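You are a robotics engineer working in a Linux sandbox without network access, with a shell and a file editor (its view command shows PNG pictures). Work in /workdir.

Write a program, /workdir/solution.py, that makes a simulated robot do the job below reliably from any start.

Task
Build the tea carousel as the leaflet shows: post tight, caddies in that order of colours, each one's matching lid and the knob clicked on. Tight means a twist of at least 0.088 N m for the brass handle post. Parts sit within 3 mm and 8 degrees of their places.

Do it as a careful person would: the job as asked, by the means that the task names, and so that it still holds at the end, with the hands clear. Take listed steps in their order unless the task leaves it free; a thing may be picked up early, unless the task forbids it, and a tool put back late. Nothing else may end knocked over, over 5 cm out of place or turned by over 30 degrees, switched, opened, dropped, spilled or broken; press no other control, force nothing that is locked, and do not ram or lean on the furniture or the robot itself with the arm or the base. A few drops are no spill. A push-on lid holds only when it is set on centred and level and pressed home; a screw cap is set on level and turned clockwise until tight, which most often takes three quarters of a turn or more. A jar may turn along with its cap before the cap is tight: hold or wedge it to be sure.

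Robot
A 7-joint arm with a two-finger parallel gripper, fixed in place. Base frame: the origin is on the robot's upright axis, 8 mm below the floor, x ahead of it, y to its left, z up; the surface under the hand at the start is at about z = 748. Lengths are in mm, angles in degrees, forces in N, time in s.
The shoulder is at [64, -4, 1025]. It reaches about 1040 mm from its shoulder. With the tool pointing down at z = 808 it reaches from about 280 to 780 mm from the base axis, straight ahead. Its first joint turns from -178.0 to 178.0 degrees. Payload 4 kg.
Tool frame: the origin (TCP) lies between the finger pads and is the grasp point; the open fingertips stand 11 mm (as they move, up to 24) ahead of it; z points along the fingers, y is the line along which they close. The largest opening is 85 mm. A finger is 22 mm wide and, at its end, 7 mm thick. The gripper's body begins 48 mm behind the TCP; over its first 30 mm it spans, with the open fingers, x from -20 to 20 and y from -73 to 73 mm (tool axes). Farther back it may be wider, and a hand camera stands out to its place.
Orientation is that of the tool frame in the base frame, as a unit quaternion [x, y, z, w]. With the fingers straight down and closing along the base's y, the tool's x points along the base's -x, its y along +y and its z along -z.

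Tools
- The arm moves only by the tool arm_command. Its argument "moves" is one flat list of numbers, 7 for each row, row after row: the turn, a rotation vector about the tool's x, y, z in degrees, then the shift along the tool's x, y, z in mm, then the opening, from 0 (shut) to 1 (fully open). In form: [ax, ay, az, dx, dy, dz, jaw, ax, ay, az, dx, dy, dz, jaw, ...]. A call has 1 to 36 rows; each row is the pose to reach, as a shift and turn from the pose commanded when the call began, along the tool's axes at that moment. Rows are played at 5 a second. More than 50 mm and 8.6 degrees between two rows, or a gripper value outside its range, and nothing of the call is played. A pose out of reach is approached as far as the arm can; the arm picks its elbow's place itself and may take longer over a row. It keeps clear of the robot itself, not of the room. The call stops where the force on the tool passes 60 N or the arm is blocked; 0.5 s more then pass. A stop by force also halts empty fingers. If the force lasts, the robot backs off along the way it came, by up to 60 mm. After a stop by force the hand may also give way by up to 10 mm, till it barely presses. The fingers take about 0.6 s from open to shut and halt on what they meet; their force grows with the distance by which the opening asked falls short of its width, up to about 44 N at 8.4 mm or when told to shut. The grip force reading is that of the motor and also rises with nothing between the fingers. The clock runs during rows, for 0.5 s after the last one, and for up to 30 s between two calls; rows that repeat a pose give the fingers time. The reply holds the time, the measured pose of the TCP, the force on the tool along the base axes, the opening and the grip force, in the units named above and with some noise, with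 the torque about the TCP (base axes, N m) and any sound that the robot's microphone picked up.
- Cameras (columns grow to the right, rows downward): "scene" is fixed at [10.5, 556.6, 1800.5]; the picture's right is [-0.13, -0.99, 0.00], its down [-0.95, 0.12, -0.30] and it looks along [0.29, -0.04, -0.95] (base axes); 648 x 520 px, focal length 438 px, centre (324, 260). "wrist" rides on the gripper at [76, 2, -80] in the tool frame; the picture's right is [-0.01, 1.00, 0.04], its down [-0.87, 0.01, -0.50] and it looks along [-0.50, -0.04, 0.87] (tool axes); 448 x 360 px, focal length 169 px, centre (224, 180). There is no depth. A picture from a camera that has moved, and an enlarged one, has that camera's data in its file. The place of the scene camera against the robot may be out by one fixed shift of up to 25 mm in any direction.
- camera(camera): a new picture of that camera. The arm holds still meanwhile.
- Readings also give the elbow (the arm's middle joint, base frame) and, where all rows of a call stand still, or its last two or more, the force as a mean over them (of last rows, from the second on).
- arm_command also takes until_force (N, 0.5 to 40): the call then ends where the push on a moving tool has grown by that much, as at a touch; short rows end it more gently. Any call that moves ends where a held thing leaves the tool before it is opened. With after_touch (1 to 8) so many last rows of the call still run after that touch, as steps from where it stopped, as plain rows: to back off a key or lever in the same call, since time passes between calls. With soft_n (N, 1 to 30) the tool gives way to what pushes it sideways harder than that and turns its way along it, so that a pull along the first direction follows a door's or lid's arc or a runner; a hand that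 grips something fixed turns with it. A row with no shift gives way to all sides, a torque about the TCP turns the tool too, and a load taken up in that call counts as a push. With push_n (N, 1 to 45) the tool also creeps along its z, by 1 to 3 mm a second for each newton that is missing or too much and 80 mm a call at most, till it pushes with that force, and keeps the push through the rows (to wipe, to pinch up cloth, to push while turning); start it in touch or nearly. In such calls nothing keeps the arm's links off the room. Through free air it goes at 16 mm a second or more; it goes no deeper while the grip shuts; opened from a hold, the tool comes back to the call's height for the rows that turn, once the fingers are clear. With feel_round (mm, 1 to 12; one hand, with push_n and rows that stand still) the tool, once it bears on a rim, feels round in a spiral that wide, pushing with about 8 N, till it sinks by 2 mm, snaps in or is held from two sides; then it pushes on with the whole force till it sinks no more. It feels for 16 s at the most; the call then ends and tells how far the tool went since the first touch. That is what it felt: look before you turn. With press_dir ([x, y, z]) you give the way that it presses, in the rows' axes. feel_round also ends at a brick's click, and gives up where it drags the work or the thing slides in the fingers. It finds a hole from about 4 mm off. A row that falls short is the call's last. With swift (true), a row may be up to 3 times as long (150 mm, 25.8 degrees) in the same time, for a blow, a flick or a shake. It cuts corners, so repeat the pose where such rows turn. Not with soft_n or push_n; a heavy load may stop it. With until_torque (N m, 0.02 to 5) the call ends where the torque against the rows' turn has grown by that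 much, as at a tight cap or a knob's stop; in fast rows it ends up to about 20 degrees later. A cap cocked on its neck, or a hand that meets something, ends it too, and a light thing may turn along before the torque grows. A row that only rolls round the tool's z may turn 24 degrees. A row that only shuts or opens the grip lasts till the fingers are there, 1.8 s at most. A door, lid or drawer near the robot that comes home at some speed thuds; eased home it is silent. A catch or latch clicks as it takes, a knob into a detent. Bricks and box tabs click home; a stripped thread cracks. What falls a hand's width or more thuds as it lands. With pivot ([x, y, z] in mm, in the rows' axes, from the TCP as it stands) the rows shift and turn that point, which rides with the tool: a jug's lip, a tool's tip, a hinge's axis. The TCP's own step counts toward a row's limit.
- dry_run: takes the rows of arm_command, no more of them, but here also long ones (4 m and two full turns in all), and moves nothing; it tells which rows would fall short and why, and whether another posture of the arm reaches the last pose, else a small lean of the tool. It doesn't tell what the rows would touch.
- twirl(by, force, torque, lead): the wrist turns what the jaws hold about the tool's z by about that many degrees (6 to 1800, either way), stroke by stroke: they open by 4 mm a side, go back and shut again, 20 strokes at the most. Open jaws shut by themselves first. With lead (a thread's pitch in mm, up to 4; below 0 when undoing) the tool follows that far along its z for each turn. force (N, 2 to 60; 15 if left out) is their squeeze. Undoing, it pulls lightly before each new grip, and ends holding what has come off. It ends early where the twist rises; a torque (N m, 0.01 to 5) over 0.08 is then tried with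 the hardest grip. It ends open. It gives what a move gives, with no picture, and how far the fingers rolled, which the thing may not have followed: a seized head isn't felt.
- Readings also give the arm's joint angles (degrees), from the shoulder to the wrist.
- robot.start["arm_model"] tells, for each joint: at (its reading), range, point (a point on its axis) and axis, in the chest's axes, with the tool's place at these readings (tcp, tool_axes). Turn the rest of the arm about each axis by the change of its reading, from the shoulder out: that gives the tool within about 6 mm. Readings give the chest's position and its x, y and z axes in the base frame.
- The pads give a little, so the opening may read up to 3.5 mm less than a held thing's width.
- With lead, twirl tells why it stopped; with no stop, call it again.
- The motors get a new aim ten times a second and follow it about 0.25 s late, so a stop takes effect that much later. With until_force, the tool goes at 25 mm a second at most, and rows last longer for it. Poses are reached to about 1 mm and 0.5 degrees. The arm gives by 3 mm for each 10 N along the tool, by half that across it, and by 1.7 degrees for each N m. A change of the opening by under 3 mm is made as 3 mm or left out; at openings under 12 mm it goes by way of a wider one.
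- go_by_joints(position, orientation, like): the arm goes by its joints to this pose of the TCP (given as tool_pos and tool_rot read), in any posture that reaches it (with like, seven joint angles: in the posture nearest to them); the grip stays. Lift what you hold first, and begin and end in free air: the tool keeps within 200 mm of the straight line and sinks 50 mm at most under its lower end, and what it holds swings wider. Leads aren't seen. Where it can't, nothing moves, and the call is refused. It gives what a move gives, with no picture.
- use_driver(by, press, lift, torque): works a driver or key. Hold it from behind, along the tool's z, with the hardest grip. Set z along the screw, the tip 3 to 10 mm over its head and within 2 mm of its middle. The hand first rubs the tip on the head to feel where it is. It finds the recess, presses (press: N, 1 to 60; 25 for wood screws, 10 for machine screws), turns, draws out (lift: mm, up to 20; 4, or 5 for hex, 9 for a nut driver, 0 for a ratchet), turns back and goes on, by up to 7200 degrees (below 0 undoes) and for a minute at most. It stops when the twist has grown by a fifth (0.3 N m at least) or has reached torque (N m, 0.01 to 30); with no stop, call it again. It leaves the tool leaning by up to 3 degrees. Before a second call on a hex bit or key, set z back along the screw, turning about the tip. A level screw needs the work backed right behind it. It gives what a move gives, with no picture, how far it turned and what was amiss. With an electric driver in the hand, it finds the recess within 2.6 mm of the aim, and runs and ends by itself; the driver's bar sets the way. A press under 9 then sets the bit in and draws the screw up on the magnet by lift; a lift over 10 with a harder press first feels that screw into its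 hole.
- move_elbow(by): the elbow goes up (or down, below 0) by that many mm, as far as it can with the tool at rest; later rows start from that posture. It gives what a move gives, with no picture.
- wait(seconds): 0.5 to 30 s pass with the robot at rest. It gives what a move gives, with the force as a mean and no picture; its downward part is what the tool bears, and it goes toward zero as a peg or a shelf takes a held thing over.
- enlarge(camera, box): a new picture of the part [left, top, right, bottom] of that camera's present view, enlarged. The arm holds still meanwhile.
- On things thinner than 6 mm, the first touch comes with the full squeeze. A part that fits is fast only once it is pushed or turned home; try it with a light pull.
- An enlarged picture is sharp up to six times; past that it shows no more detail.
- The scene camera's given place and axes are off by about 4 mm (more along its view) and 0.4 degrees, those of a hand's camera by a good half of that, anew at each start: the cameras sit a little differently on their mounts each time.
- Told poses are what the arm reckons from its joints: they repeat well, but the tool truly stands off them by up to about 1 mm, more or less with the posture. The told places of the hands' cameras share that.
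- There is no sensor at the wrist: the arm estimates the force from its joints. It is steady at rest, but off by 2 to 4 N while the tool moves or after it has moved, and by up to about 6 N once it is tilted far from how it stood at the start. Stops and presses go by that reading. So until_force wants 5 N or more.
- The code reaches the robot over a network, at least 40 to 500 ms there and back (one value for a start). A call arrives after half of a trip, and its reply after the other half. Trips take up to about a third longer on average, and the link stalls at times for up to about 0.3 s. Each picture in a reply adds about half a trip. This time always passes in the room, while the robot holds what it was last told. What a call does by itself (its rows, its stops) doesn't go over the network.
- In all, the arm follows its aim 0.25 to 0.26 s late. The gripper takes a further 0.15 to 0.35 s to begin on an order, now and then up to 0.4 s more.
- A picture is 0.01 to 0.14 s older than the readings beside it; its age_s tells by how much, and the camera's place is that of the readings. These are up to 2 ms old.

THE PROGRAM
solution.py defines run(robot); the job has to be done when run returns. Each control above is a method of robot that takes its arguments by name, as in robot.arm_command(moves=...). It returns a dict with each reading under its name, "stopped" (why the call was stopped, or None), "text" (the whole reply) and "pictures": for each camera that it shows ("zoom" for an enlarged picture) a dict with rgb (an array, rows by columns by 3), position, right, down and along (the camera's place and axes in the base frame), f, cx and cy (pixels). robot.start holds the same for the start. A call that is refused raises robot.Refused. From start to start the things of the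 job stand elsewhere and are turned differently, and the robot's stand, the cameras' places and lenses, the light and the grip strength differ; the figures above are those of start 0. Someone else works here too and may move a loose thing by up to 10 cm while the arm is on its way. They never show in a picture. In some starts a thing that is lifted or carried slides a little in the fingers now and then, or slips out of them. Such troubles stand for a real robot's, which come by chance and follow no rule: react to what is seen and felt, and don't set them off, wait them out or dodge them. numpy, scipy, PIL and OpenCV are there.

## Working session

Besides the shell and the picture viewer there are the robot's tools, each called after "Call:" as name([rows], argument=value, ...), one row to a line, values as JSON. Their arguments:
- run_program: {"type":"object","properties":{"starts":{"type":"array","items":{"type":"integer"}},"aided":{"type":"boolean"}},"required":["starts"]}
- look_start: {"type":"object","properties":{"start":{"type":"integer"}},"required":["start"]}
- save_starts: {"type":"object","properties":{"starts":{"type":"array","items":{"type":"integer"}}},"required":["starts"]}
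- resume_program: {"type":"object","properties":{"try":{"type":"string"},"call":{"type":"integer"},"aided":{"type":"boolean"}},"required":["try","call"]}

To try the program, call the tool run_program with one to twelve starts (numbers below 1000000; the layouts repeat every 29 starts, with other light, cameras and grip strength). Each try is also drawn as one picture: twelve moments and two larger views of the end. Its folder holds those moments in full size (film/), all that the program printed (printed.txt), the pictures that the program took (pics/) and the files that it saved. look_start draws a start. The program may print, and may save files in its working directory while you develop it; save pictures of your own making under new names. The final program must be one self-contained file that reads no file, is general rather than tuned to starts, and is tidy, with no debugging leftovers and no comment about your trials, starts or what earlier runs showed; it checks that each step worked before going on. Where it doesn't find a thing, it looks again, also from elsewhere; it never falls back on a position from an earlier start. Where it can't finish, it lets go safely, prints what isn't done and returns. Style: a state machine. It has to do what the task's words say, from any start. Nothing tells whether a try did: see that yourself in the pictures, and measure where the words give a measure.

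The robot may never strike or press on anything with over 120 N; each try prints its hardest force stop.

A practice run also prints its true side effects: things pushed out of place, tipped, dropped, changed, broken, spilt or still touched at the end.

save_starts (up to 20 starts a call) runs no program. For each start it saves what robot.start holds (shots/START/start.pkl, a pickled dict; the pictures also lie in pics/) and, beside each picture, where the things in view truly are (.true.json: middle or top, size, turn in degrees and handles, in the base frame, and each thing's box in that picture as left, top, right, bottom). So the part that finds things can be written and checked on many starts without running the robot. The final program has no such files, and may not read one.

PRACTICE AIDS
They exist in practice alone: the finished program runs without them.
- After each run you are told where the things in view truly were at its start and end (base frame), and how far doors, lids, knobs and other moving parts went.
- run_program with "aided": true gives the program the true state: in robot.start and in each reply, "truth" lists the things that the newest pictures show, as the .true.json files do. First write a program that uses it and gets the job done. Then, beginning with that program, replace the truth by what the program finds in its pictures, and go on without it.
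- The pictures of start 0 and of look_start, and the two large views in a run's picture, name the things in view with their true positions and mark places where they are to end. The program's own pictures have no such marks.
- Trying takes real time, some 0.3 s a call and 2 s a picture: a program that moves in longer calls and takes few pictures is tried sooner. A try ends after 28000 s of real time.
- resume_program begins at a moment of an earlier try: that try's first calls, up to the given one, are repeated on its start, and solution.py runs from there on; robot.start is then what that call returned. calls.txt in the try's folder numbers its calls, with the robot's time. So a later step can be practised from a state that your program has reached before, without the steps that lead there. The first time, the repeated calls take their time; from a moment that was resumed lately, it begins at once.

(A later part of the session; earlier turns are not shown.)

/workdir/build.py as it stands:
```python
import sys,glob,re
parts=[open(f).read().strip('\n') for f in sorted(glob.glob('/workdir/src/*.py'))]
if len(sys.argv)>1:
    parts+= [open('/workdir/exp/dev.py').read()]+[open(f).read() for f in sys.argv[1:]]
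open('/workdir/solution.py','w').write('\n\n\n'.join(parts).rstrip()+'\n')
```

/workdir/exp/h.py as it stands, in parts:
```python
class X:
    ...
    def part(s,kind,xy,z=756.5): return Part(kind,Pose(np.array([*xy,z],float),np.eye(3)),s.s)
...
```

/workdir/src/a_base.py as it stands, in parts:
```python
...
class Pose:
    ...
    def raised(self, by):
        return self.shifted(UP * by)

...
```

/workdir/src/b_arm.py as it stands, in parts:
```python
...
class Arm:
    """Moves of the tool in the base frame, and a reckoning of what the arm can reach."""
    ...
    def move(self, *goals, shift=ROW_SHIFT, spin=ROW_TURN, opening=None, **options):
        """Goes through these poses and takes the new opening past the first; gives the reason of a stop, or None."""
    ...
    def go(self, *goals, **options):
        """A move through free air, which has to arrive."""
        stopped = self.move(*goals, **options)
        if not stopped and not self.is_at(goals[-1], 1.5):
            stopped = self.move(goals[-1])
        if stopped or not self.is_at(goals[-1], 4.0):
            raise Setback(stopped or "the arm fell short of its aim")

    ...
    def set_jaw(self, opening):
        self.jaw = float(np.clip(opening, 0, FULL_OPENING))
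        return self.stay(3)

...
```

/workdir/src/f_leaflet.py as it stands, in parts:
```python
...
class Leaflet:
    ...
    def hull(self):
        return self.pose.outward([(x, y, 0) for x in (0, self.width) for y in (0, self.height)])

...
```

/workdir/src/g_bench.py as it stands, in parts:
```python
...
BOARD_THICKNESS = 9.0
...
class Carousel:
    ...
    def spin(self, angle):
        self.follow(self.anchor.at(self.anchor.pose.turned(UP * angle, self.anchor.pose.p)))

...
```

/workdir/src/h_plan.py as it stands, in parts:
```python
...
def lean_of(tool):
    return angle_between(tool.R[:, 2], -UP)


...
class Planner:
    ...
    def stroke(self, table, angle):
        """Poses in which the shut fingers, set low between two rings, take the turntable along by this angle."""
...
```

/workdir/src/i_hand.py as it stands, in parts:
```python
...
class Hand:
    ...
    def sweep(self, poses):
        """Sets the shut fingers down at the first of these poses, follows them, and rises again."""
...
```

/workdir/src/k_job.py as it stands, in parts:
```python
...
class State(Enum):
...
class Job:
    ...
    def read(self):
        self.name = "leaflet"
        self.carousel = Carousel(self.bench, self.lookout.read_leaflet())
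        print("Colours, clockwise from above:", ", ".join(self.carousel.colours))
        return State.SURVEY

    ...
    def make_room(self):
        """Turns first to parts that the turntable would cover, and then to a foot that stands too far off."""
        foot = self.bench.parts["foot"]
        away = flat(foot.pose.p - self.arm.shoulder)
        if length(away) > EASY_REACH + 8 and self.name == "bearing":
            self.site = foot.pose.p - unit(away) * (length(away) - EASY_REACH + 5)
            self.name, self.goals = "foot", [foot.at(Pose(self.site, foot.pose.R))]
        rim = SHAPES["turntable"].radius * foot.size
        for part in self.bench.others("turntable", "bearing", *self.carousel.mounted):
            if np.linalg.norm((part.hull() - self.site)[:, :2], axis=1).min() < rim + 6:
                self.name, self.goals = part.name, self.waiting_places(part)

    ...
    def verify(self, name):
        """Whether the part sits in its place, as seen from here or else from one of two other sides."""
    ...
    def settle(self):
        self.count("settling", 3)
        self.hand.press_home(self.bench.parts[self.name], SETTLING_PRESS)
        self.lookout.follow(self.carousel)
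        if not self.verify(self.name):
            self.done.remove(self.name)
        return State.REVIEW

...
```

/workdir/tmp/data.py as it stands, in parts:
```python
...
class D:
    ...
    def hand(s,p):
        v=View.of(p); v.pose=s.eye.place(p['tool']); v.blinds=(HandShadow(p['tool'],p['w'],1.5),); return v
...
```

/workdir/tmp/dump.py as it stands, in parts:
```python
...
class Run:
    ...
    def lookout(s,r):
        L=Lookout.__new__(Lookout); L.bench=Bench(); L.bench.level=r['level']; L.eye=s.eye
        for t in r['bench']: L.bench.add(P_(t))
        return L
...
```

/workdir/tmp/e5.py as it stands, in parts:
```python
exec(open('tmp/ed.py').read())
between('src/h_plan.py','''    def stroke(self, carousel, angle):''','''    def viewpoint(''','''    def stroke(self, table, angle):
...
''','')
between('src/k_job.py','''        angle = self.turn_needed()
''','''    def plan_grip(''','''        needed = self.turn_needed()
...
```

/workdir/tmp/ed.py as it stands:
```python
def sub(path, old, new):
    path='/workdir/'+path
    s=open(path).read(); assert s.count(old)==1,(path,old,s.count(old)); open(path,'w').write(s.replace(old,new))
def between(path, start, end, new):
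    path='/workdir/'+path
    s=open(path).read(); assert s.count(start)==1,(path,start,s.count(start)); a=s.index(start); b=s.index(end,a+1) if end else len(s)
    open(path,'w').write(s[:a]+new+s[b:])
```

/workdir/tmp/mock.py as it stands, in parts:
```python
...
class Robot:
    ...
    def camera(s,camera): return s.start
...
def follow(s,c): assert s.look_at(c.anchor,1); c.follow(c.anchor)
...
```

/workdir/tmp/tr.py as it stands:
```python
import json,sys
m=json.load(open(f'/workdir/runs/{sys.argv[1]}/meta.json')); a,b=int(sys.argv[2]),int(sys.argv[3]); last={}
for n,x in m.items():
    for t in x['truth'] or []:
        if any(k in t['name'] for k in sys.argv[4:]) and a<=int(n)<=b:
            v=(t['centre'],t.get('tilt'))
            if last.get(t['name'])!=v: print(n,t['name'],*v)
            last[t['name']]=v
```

```bash
cd /workdir && python3 tmp/tr.py 022_start32 0 60 "black tea"; tmp/calls 022_start32 22 27 150; cat > exp/settle.py <<'EOF'

def PREPARE(J):
    say=J.robot.say; J.lookout.follow(J.carousel); J.name='black lid'; say('VERIFY',J.verify(J.name)); J.settle(); say('DONE',J.done)
    for angle in (60,-60,90,-30,60,60):
        arc=J.planner.stroke(J.carousel.anchor,angle); say('ARC',angle,arc and round(lean_of(arc[0])))
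        if arc: J.hand.sweep(arc); J.carousel.spin(angle); J.lookout.follow(J.carousel)
    return State.REVIEW
def DEV_STOP(J,st): return sum(v for k,v in J.tries.items() if isinstance(k,str))>=1
EOF
python3 tmp/mkres.py 021_start32 599 exp/settle.py
```

```text
1 black tea caddy [228.0, 579.0, 808.0] 17
21 black tea caddy [281.0, 563.0, 808.0] 17
28 black tea caddy [250.0, 560.0, 803.0] 0
22 m11} t 1627.7 p [177.5,602.7,872.2] F [-1.15,0.31,-0.4] Mz -0.19 w 0.0 38.5 q [70,54,-39,70,54,73,71] 
23 m3} t 1629.1 p [177.6,602.7,872.2] F [-1.12,0.27,-0.31] Mz -0.2 w 0.0 38.2 q [70,54,-39,70,54,73,71] 
24 m18,uf7.0} t 1633.4 p [179.0,602.2,803.5] F [-1.21,1.02,-1.1] Mz -0.05 w 0.0 38.3 q [72,58,-36,72,57,67,66] 
25 m28,uf14} t 1639.8 p [187.5,660.0,803.7] F [-1.66,0.51,-1.45] Mz 0.11 w 0.0 38.2 q [81,75,-30,27,46,93,56] 
26 m7} t 1642.0 p [187.8,660.0,873.2] F [-0.74,1.6,-2.28] Mz -0.28 w 0.0 38.3 q [83,72,-29,19,45,101,61] 
27 m10} t 1645.6 p [211.6,593.1,959.0] F [-2.88,0.74,-1.0] Mz -0.35 w 84.6 0.0 q [53,44,-47,71,38,66,61] 
white lid
```

Call:
resume_program(try="021_start32", call=599, aided=true)

```text
start 32: the program ran to its end; ended at 1822 s after 91 calls; force stops 0; side effects: none; picture: runs/023_start32/film.png
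truly, at the start (base frame, mm): marble carousel foot middle [265.0, 613.0, 781.0], turned -44.0 degrees; steel bearing middle [-38.0, 764.0, 744.0], turned -101.0 degrees; wooden turntable middle [153.0, 792.0, 761.0], turned -61.0 degrees; red tea caddy middle [556.0, 461.0, 769.0], turned -148.0 degrees; yellow tea caddy middle [354.0, 413.0, 769.0], turned -157.0 degrees; green tea caddy middle [452.0, 654.0, 758.0], turned -69.0 degrees; blue tea caddy middle [504.0, 507.0, 769.0], turned 161.0 degrees; white tea caddy middle [394.0, 207.0, 760.0], turned 119.0 degrees; black tea caddy middle [439.0, 461.0, 769.0], turned -50.0 degrees; brass handle post middle [94.0, 600.0, 751.0], turned 158.0 degrees; wooden knob middle [388.0, 544.0, 755.0], turned 84.0 degrees; red caddy lid middle [292.0, 475.0, 747.0], turned -143.0 degrees; yellow caddy lid middle [147.0, 517.0, 747.0], turned -31.0 degrees; green caddy lid middle [537.0, 315.0, 739.0], turned 69.0 degrees; blue caddy lid middle [364.0, 258.0, 747.0], turned -165.0 degrees; white caddy lid middle [439.0, 261.0, 739.0], turned -39.0 degrees
truly, at the end (base frame, mm): wooden turntable middle [282.0, 623.0, 788.0], turned 157.0 degrees; red tea caddy middle [275.0, 683.0, 803.0], turned -31.0 degrees; yellow tea caddy middle [227.0, 647.0, 803.0], turned -168.0 degrees; green tea caddy middle [234.0, 588.0, 803.0], turned 178.0 degrees; blue tea caddy middle [288.0, 564.0, 803.0], turned -47.0 degrees; white tea caddy middle [336.0, 599.0, 803.0], turned -62.0 degrees; black tea caddy middle [330.0, 659.0, 803.0], turned -48.0 degrees; brass handle post middle [282.0, 623.0, 848.0], turned -141.0 degrees; wooden knob middle [282.0, 623.0, 892.0], turned 126.0 degrees; red caddy lid middle [275.0,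 683.0, 830.0], turned -106.0 degrees; yellow caddy lid middle [227.0, 647.0, 830.0], turned 96.0 degrees; green caddy lid middle [234.0, 588.0, 830.0], turned -120.0 degrees; blue caddy lid middle [364.0, 258.0, 747.0], turned -165.0 degrees; black caddy lid middle [330.0, 659.0, 830.0], turned -83.0 degrees; tea carousel board middle [261.0, 601.0, 736.0], turned -50.0 degrees; tea carousel leaflet middle [513.0, 775.0, 864.0], turned -51.0 degrees
['green', 'yellow', 'red', 'black', 'white', 'blue'] [ 9.98604351 21.96965811 -4.3669048 ]
Not done: white lid, blue lid
```

```bash
cd /workdir && python3 tmp/tr.py 023_start32 0 100 "black tea"; tmp/say 023_start32 "VERIFY|DONE|ARC|follow" | cut -c1-130;  tmp/calls 023_start32 26 80 190 | grep -v " m3} \| m7} " | head -40
```

```text
1 black tea caddy [228.0, 579.0, 808.0] 17
35 black tea caddy [239.0, 581.0, 803.0] 0
44 black tea caddy [293.0, 564.0, 803.0] 0
51 black tea caddy [239.0, 581.0, 803.0] 0
59 black tea caddy [321.0, 577.0, 803.0] 0
66 black tea caddy [296.0, 565.0, 803.0] 0
73 black tea caddy [339.0, 603.0, 803.0] 0
80 black tea caddy [330.0, 659.0, 803.0] 0
follow 16 turntable [269.2,614.2,766.0] t0.0 q0.42 e360 d [0.7,-0.4,0.3] spin 56.1 |[1.2,-0.8,-0.9] t0
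VERIFY False
follow 35 turntable [280.3,623.2,765.9] t0.0 q0.46 e400 d [11.1,9.0,-0.1] spin 6.1 |[-0.7,0.2,-1.0] t0
DONE ['bearing','turntable','post','knob','green caddy','yellow caddy','red caddy','black caddy','white caddy','blue caddy','green
ARC 60 20
follow 44 turntable [282.0,621.6,765.8] t0.0 q0.45 e419 d [1.7,-1.6,-0.1] spin -3.6 |[0.0,-1.4,-1.1] t0
ARC -60 20
follow 51 turntable [281.2,623.2,766.3] t0.0 q0.50 e477 d [-0.8,1.6,0.5] spin 2.9 |[-0.8,0.2,-0.6] t0
ARC 90 20
follow 59 turntable [282.9,622.4,766.2] t0.0 q0.46 e447 d [1.7,-0.9,-0.2] spin -2.2 |[0.9,-0.6,-0.8] t0
ARC -30 20
follow 66 turntable [282.5,622.1,766.4] t0.0 q0.43 e374 d [-0.4,-0.3,0.2] spin 1.9 |[0.5,-0.9,-0.5] t0
ARC 60 20
follow 73 turntable [282.5,622.2,766.1] t0.0 q0.48 e466 d [0.1,0.1,-0.3] spin -2.1 |[0.5,-0.8,-0.8] t0
ARC 60 20
follow 80 turntable [281.8,622.7,766.2] t0.0 q0.45 e393 d [-0.7,0.5,0.1] spin -3.9 |[-0.2,-0.3,-0.7] t0
follow 82 turntable [282.2,622.5,766.0] t0.0 q0.45 e394 d [0.3,-0.2,-0.2] spin 0.0 |[0.2,-0.5,-0.9] t0
34 m16} t 1636.6 p [298.9,555.8,956.2] F [-2.64,2.4,-1.81] Mz -0.22 w 84.6 0.1 q [78,36,21,75,-17,60,-88] 
37 m14} t 1644.2 p [190.6,601.5,873.4] F [-0.65,1.49,1.31] Mz -0.06 w 0.0 38.6 q [98,47,20,74,5,54,-73] 
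39 m18,uf7.0} t 1650.0 p [191.3,601.1,802.7] F [-2.37,0.72,1.21] Mz 0.0 w 0.0 38.2 q [98,52,20,77,5,46,-75] 
40 m35,uf14} t 1657.8 p [265.5,531.3,803.0] F [-3.33,-1.72,-0.54] Mz -0.09 w 0.0 38.5 q [53,43,-20,101,24,20,-6] 
42 m15} t 1664.6 p [225.9,613.1,960.0] F [-1.71,0.39,-0.6] Mz -0.07 w 84.6 0.0 q [57,45,-40,65,33,68,51] 
45 m17} t 1673.4 p [250.8,534.2,872.8] F [-1.68,1.82,-0.76] Mz -0.09 w 0.0 35.8 q [58,35,-18,99,22,29,-18] 
47 m18,uf7.0} t 1679.1 p [251.3,534.6,802.3] F [-3.9,-0.08,0.83] Mz -0.06 w 0.0 35.9 q [62,41,-12,102,25,18,-22] 
48 m35,uf14} t 1686.9 p [189.2,616.5,802.9] F [-4.37,-0.93,0.55] Mz -0.05 w 0.0 36.0 q [97,56,20,68,4,55,-85] 
50 m12} t 1693.1 p [315.2,573.3,960.1] F [-1.95,2.11,0.16] Mz -0.07 w 84.6 0.2 q [73,39,15,69,-12,62,-77] 
52 m13} t 1699.5 p [191.8,602.7,872.6] F [-2.7,0.98,-0.35] Mz -0.08 w 0.0 36.4 q [96,47,17,73,8,55,-76] 
54 m18,uf7.0} t 1705.3 p [190.9,601.8,802.8] F [-1.72,1.19,-0.02] Mz 0.03 w 0.0 36.3 q [96,52,17,76,8,47,-78] 
55 m36,uf14} t 1713.3 p [274.8,531.8,803.6] F [-2.0,1.6,-1.4] Mz -0.14 w 0.0 36.7 q [48,45,-26,99,28,22,-2] 
56 m14,uf14} t 1716.8 p [312.6,536.3,803.1] F [-2.99,0.2,0.63] Mz 0.03 w 0.0 36.8 q [33,55,-43,88,31,37,29] 
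58 m16} t 1723.8 p [221.0,589.0,956.5] F [-0.89,-0.15,0.4] Mz -0.16 w 84.6 0.0 q [49,47,-55,72,44,69,72] 
60 m12} t 1730.6 p [213.5,561.9,873.4] F [-2.52,0.49,-0.87] Mz -0.04 w 0.0 35.0 q [51,49,-54,91,66,60,94] 
62 m18,uf7.0} t 1736.3 p [212.9,562.1,803.6] F [-2.15,0.46,-0.15] Mz -0.17 w 0.0 35.6 q [54,55,-48,94,73,54,86] 
63 m28,uf14} t 1742.7 p [191.1,615.6,802.8] F [0.08,-0.92,0.17] Mz -0.08 w 0.0 34.6 q [69,62,-42,67,61,73,64] 
65 m9} t 1748.1 p [222.8,588.6,956.5] F [-1.66,2.13,-0.57] Mz -0.19 w 85.0 0.0 q [48,48,-56,72,46,69,72] 
67 m27} t 1757.7 p [193.0,601.8,872.8] F [-2.05,1.09,-0.47] Mz -0.2 w 0.0 38.5 q [82,47,-10,72,32,60,-91] 
69 m18,uf7.0} t 1763.5 p [192.5,601.1,802.5] F [-1.86,1.04,-0.19] Mz 0.01 w 0.0 38.5 q [83,52,-8,75,33,52,-95] 
70 m35,uf14} t 1771.3 p [266.4,531.1,803.3] F [-4.39,1.16,0.18] Mz -0.21 w 0.0 38.2 q [44,47,-34,101,50,26,-28] 
72 m15} t 1778.0 p [229.6,611.6,960.8] F [-1.54,-0.23,-0.19] Mz -0.11 w 84.6 0.0 q [50,52,-59,65,49,74,43] 
74 m16} t 1785.1 p [252.1,534.9,873.3] F [-1.77,1.05,-0.18] Mz -0.04 w 0.0 38.0 q [45,40,-40,98,46,36,-37] 
76 m18,uf7.0} t 1790.9 p [252.4,535.0,802.5] F [-1.2,1.75,1.94] Mz -0.01 w 0.0 38.4 q [51,45,-30,102,53,26,-45] 
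77 m35,uf14} t 1798.7 p [350.7,560.0,803.9] F [-1.0,0.57,0.39] Mz -0.07 w 0.0 38.4 q [28,73,-67,65,47,66,56] 
79 m12} t 1804.9 p [223.8,600.7,959.2] F [-1.36,1.68,-0.85] Mz -0.09 w 84.6 0.1 q [47,53,-67,69,55,76,53] 
```

```bash
cd /workdir; cat src/a_base.py src/b_arm.py > solution.py && cat >> solution.py <<'EOF'


def run(robot):
    a=Arm(robot)
    def show(w):
        r=robot.camera(camera='scene')
        print(w,a.reading['t'],a.pose.p,a.force,[(t['name'][-5:],t['centre']) for t in r['truth'] if t['name'].split()[-1] in('post','knob','turntable','board')],[l for l in a.reading.get('text','').splitlines() if 'heard' in l])
    show('start'); a.jaw=0; top=a.pose.raised(25); low=a.pose
    a.go(top,shift=10); show('lift')
    for i in range(2):
        a.move(low.raised(-2),shift=2.5,until_force=7); a.set_jaw(44); a.move(low); a.set_jaw(0); a.go(top,shift=10); show('lift')
EOF
```

```text
(no output)
```

Call:
resume_program(try="021_start33", call=143, aided=true)

```text
start 33: the program ran to its end; ended at 320 s after 17 calls; force stops 0; side effects: tea post on the floor; tea table is still touched; picture: runs/024_start33/film.png
truly, at the start (base frame, mm): marble carousel foot middle [610.0, 368.0, 794.0], turned -12.0 degrees; steel bearing middle [355.0, 673.0, 753.0], turned -122.0 degrees; wooden turntable middle [553.0, 563.0, 772.0], turned 163.0 degrees; green tea caddy middle [528.0, 243.0, 780.0], turned -46.0 degrees; yellow tea caddy middle [670.0, 54.0, 780.0], turned -126.0 degrees; red tea caddy middle [602.0, 179.0, 780.0], turned -103.0 degrees; blue tea caddy middle [541.0, 128.0, 780.0], turned 98.0 degrees; white tea caddy middle [404.0, 266.0, 780.0], turned 28.0 degrees; black tea caddy middle [619.0, 248.0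, 780.0], turned -132.0 degrees; brass handle post middle [332.0, 475.0, 757.0], turned -176.0 degrees; wooden knob middle [394.0, 475.0, 765.0], turned -17.0 degrees; green caddy lid middle [376.0, 330.0, 757.0], turned 68.0 degrees; yellow caddy lid middle [420.0, 33.0, 757.0], turned -117.0 degrees; red caddy lid middle [681.0, 9.0, 753.0], turned 13.0 degrees; blue caddy lid middle [391.0, -50.0, 748.0], turned -84.0 degrees; white caddy lid middle [547.0, -45.0, 748.0], turned -48.0 degrees
truly, at the end (base frame, mm): marble carousel foot middle [597.0, 373.0, 794.0], turned -10.0 degrees; wooden turntable middle [554.0, 565.0, 801.0], turned 170.0 degrees; green tea caddy middle [515.0, 247.0, 780.0], turned -43.0 degrees; yellow tea caddy middle [665.0, 65.0, 780.0], turned -124.0 degrees; red tea caddy middle [591.0, 188.0, 780.0], turned -104.0 degrees; blue tea caddy middle [532.0, 134.0, 780.0], turned 101.0 degrees; white tea caddy middle [393.0, 264.0, 780.0], turned 29.0 degrees; black tea caddy middle [360.0, 571.0, 780.0], turned -94.0 degrees; brass handle post middle [191.0, 316.0, 13.0], turned 169.0 degrees; wooden knob middle [374.0, 475.0, 765.0], turned -14.0 degrees; green caddy lid middle [357.0, 326.0, 757.0], turned 71.0 degrees; red caddy lid middle [681.0, 11.0, 753.0], turned 8.0 degrees; blue caddy lid middle [391.0, -50.0, 748.0], turned -84.0 degrees; white caddy lid middle [547.0, -45.0, 748.0], turned -48.0 degrees; black caddy lid middle [467.0, 195.0, 757.0], turned -114.0 degrees; tea carousel board middle [484.0, 353.0, 745.0], turned -84.0 degrees
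start 295.4 [552.9 559.9 794.8] [ 0.51 -1.   -0.11] [('table', [554.0, 563.0, 772.0]), (' post', [332.0, 475.0, 757.0]), (' knob', [394.0, 475.0, 765.0])] []
lift 297.3 [553.2 560.3 819.3] [ 0.85  0.37 -3.85] [('table', [554.0, 563.0, 799.0]), (' post', [191.0, 316.0, 13.0]), (' knob', [387.0, 474.0, 765.0])] ['heard: thud']
lift 308.4 [553.2 559.6 819.2] [ 1.27 -0.56 -4.13] [('table', [554.0, 563.0, 799.0]), (' post', [191.0, 316.0, 13.0]), (' knob', [380.0, 476.0, 765.0])] []
lift 319.4 [553.4 560.5 820. ] [ 0.48 -0.1  -3.1 ] [('table', [554.0, 565.0, 801.0]), (' post', [191.0, 316.0, 13.0]), (' knob', [374.0, 475.0, 765.0])] []
```

```bash
cd /workdir && cat src/a_base.py src/b_arm.py > solution.py && cat >> solution.py <<'EOF'


def run(robot):
    a=Arm(robot)
    def show(w):
        r=robot.camera(camera='scene')
        print(w,a.pose.p,a.force.round(),[t['centre'] for t in r['truth'] if t['name'].split()[-1] in('knob',)],np.round(a.reading['joint angles'],1)[1::2])
    show('start'); a.jaw=0; top=a.pose.raised(25); low=a.pose
    def down():
        a.move(low.raised(-2),shift=2.5,until_force=7); a.set_jaw(44); a.move(low); a.set_jaw(0); show(' down')
    a.move(low.raised(6),shift=1); show('A6'); a.go(top,shift=10); show('A'); down()
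    a.move(top,shift=2.5); show('B'); down()
    a.move(top,shift=5); show('C'); down()
    for h in (1,2,3,4,6): a.move(low.raised(h)); show(f'D{h}')
    a.move(top,shift=10); down()
    a.move(top,shift=10,until_force=8); show('E')
EOF
```

```text
(no output)
```

Call:
resume_program(try="021_start33", call=143, aided=true)

```text
start 33: the program ran to its end; ended at 351 s after 42 calls; force stops 0; side effects: tea post on the floor; tea table is still touched; picture: runs/025_start33/film.png
truly, at the start (base frame, mm): marble carousel foot middle [610.0, 368.0, 794.0], turned -12.0 degrees; steel bearing middle [355.0, 673.0, 753.0], turned -122.0 degrees; wooden turntable middle [553.0, 563.0, 772.0], turned 163.0 degrees; green tea caddy middle [528.0, 243.0, 780.0], turned -46.0 degrees; yellow tea caddy middle [670.0, 54.0, 780.0], turned -126.0 degrees; red tea caddy middle [602.0, 179.0, 780.0], turned -103.0 degrees; blue tea caddy middle [541.0, 128.0, 780.0], turned 98.0 degrees; white tea caddy middle [404.0, 266.0, 780.0], turned 28.0 degrees; black tea caddy middle [619.0, 248.0, 780.0], turned -132.0 degrees; brass handle post middle [332.0, 475.0, 757.0], turned -176.0 degrees; wooden knob middle [394.0, 475.0, 765.0], turned -17.0 degrees; green caddy lid middle [376.0, 330.0, 757.0], turned 68.0 degrees; yellow caddy lid middle [420.0, 33.0, 757.0], turned -117.0 degrees; red caddy lid middle [681.0, 9.0, 753.0], turned 13.0 degrees; blue caddy lid middle [391.0, -50.0, 748.0], turned -84.0 degrees; white caddy lid middle [547.0, -45.0, 748.0], turned -48.0 degrees
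truly, at the end (base frame, mm): marble carousel foot middle [597.0, 373.0, 794.0], turned -10.0 degrees; wooden turntable middle [554.0, 562.0, 798.0], turned 166.0 degrees; green tea caddy middle [515.0, 248.0, 780.0], turned -45.0 degrees; yellow tea caddy middle [667.0, 63.0, 780.0], turned -125.0 degrees; red tea caddy middle [592.0, 187.0, 780.0], turned -105.0 degrees; blue tea caddy middle [533.0, 133.0, 780.0], turned 101.0 degrees; white tea caddy middle [391.0, 265.0, 780.0], turned 32.0 degrees; black tea caddy middle [366.0, 570.0, 780.0], turned -95.0 degrees; brass handle post middle [191.0, 316.0, 13.0], turned 169.0 degrees; wooden knob middle [380.0, 473.0, 765.0], turned -14.0 degrees; green caddy lid middle [365.0, 329.0, 757.0], turned 69.0 degrees; red caddy lid middle [682.0, 11.0, 753.0], turned 7.0 degrees; blue caddy lid middle [391.0, -50.0, 748.0], turned -84.0 degrees; white caddy lid middle [547.0, -45.0, 748.0], turned -48.0 degrees; black caddy lid middle [467.0, 196.0, 757.0], turned -114.0 degrees; tea carousel board middle [490.0, 353.0, 745.0], turned -85.0 degrees
start [552.9 559.9 794.8] [ 1. -1. -0.] [[394.0, 475.0, 765.0]] [64.7 46.3 57.7]
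A6 [553.4 559.9 800.4] [-0. -0. -4.] [[387.0, 474.0, 765.0]] [64.4 45.9 58.4]
A [552.6 560.1 819.8] [-1. -0. -4.] [[387.0, 474.0, 765.0]] [63.1 45.1 60.4]
 down [552.8 559.8 794.4] [ 1. -1. -3.] [[380.0, 473.0, 765.0]] [64.8 46.1 57.9]
B [553.3 560.  819.7] [ 1. -1. -5.] [[380.0, 473.0, 765.0]] [63.3 44.7 60.7]
 down [553.  559.8 792.8] [ 1. -1. -2.] [[380.0, 473.0, 765.0]] [64.7 46.8 57. ]
C [552.5 560.2 821.7] [ 1. -2. -5.] [[380.0, 473.0, 765.0]] [62.8 45.4 60. ]
 down [552.7 559.6 795. ] [ 1. -1. -3.] [[380.0, 473.0, 765.0]] [64.9 45.8 58.4]
D1 [553.3 560.2 795.2] [ 1. -1. -2.] [[380.0, 473.0, 765.0]] [64.8 46.1 57.9]
D2 [552.1 560.1 797.5] [-0. -0. -2.] [[380.0, 473.0, 765.0]] [64.4 46.5 57.8]
D3 [553.4 559.5 797.6] [ 0.  0. -3.] [[380.0, 473.0, 765.0]] [64.5 46.4 57.9]
D4 [552.3 560.2 798.7] [ 1. -1. -4.] [[380.0, 473.0, 765.0]] [64.5 46.2 58.2]
D6 [553.2 559.8 800.5] [ 0.  0. -3.] [[380.0, 473.0, 765.0]] [64.4 46.  58.4]
 down [553.1 559.7 793.3] [ 1. -0. -1.] [[380.0, 473.0, 765.0]] [64.7 46.7 57.2]
E [553.3 559.6 819.5] [ 1. -1. -4.] [[380.0, 473.0, 765.0]] [63.  45.4 60.1]
```

```bash
cd /workdir && cat > tmp/e6.py <<'EOF'
exec(open('tmp/ed.py').read())
sub('src/k_job.py','''        """Turns first to parts that the turntable would cover, and then to a foot that stands too far off."""''','''        """Turns first to parts that the turntable would cover or that may roll off, then to a foot too far away."""''')
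sub('src/k_job.py','''            if np.linalg.norm((part.hull() - self.site)[:, :2], axis=1).min() < rim + 6:
''','''            covered = np.linalg.norm((part.hull() - self.site)[:, :2], axis=1).min() < rim + 6
            by_edge = part.lowest < self.bench.level - 0.7 * BOARD_THICKNESS and (part.middle - self.site) @ away < 0
            if covered or (by_edge and 60 < part.tilt < 120):
''')
EOF
python3 tmp/e6.py; python3 build.py && python3 tmp/lint.py; export OMP_NUM_THREADS=1; timeout 560 python3 tmp/mock.py 4 2>&1 | cut -c1-330; python3 build.py exp/full.py
```

```text
undefined run {'setback'}
2352 lines

== 4 (added red lid) POS103 1.1 l5 aside, blaCAD 1.3 aside, BEA 4.3/3.1/3.9 l7, TUR 2.5 l15, POS95 inf/4.1/0.9/1.1/4.1 l42 aside, POS 0.9, The post took a twist of 0.30 N m.
KNO 2.4, redCAD 2.0, T 80, ( (0, 174, 120, 0.0, 0.3, 9))yelCAD 2.0, T 60, ( (0, -166, -150, 0.0, 0.6, 12))greCAD19 2.9 l19, T 60, ( (20, -166, -180, np.float64(0.6), 2.0, 8))blaCAD 2.0, T 60, ( (20, -166, -180, np.float64(0.6), 2.0, 8))whiCAD 2.0, T 60, ( (20, -166, -180, np.float64(0.6), 2.0, 8))bluCAD 3.8 l7, T 60, ( (20, -166
sim 1144 cpu 82 bad 0 0
```

```bash
cd /workdir && ls && ls runs 2>/dev/null | tail -30
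```

```text
build.py
exp
pics
runs
shots
solution.py
src
start0
tmp
016_start10
016_start11
016_start12
016_start15
016_start2
016_start3
016_start5
016_start7
016_start8
016_start9
017_start8
018_start8
019_start5
020_start5
021_start10
021_start13
021_start15
021_start30
021_start32
021_start33
021_start35
021_start36
021_start37
021_start39
021_start40
021_start44
022_start32
023_start32
024_start33
025_start33
```

```bash
cd /workdir && python3 build.py exp/full.py && wc -l solution.py && cat exp/full.py | head -80
```

```text
2431 solution.py
def _pk(p): return (p.kind,p.pose.p,p.pose.R,p.size,p.colour,p.quality)
def _d(p): return f'{p.name} {p.pose.p.round(1).tolist()} t{p.tilt:.1f} q{p.quality:.2f} e{evidence(p):.0f}'
def run(robot):
    robot=Spy(robot); say=robot.say; J=Job(robot); dump=[]; t0=time.time()
    pic=HandCamera.picture
    def picture(s,*a): v=pic(s,*a); v.n=robot.n; return v
    HandCamera.picture=picture
    def note(what,g,view,res,extra=None):
        dump.append(dict(what=what,n=view.n,guess=_pk(g),res=res and _pk(res),error=J.eye.error,white=view.white,level=J.bench.level,bench=[_pk(p) for p in J.bench.others()],held=J.hand.load and _pk(J.hand.held),extra=extra))
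    def truth(p):
        c=[(length(np.array(t['centre'])-p.middle),n,t) for n,t in robot.truth.items()]
        if not c: return ''
        d,n,t=min(c,key=lambda x:x[0]); return f"| {n} {(p.middle-t['centre']).round(1).tolist()} t{t['tilt']}" if d<40 else '| nothing'
    idf=Lookout.identify
    def identify(s,g,view): r=idf(s,g,view); note('id',g,view,r); say('id',view.n,f'g{g.quality:.2f} t{g.tilt:.0f} ->',_d(r),'d',round(length(r.middle-g.middle),1),truth(r)); return r
    Lookout.identify=identify
    rf=Lookout.refit
    def refit(s,g,view,*a):
        try: r=rf(s,g,view,*a)
        except Setback: note('refit',g,view,None,a); say('refit',view.n,'FAILED',g.name); raise
        note('refit',g,view,r,a); say('refit',view.n,_d(r),'d',(r.pose.p-g.pose.p).round(1).tolist(),truth(r)); return r
    Lookout.refit=refit
    fo=Lookout.follow
    def follow(s,c):
        a=c.anchor; fo(s,c); b=c.anchor; say('follow',robot.n,_d(b),'d',(b.pose.p-a.pose.p).round(1).tolist(),'spin',round(wrap(azimuth(b.pose.R[:,0])-azimuth(a.pose.R[:,0])),1),truth(b))
    Lookout.follow=follow
    tr=Planner.transfer
    def transfer(s,*a,**k): r=tr(s,*a,**k); say('plan',round(r[0],1),r[1] and (r[1].family[1:],round(lean_of(r[1].tool)),round(r[1].opening))); return r
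    Planner.transfer=transfer
    for st in State:
        if st is State.END: continue
        def wrap_(st=st,f=getattr(J,st.name.lower())):
            def g():
                say('STATE',st.name,J.name,'n',robot.n,'t',robot.last['t'],'real',round(time.time()-t0))
                if DEV_STOP(J,st) and st not in (State.RETIRE,State.REPORT): return State.RETIRE
                try: return f()
                except Setback as e: say('SETBACK',st.name,J.name,e); raise
                except Exception: say('SETBACK EXC',traceback.format_exc()); raise
            return g
        setattr(J,st.name.lower(),wrap_())
    try: J.run()
    except Exception: traceback.print_exc(); say(traceback.format_exc())
    finally: pickle.dump(dump,open('dump.pkl','wb')); say('END real',round(time.time()-t0))
def DEV_STOP(J,st): return sum(v for k,v in J.tries.items() if isinstance(k,str))>=12
```

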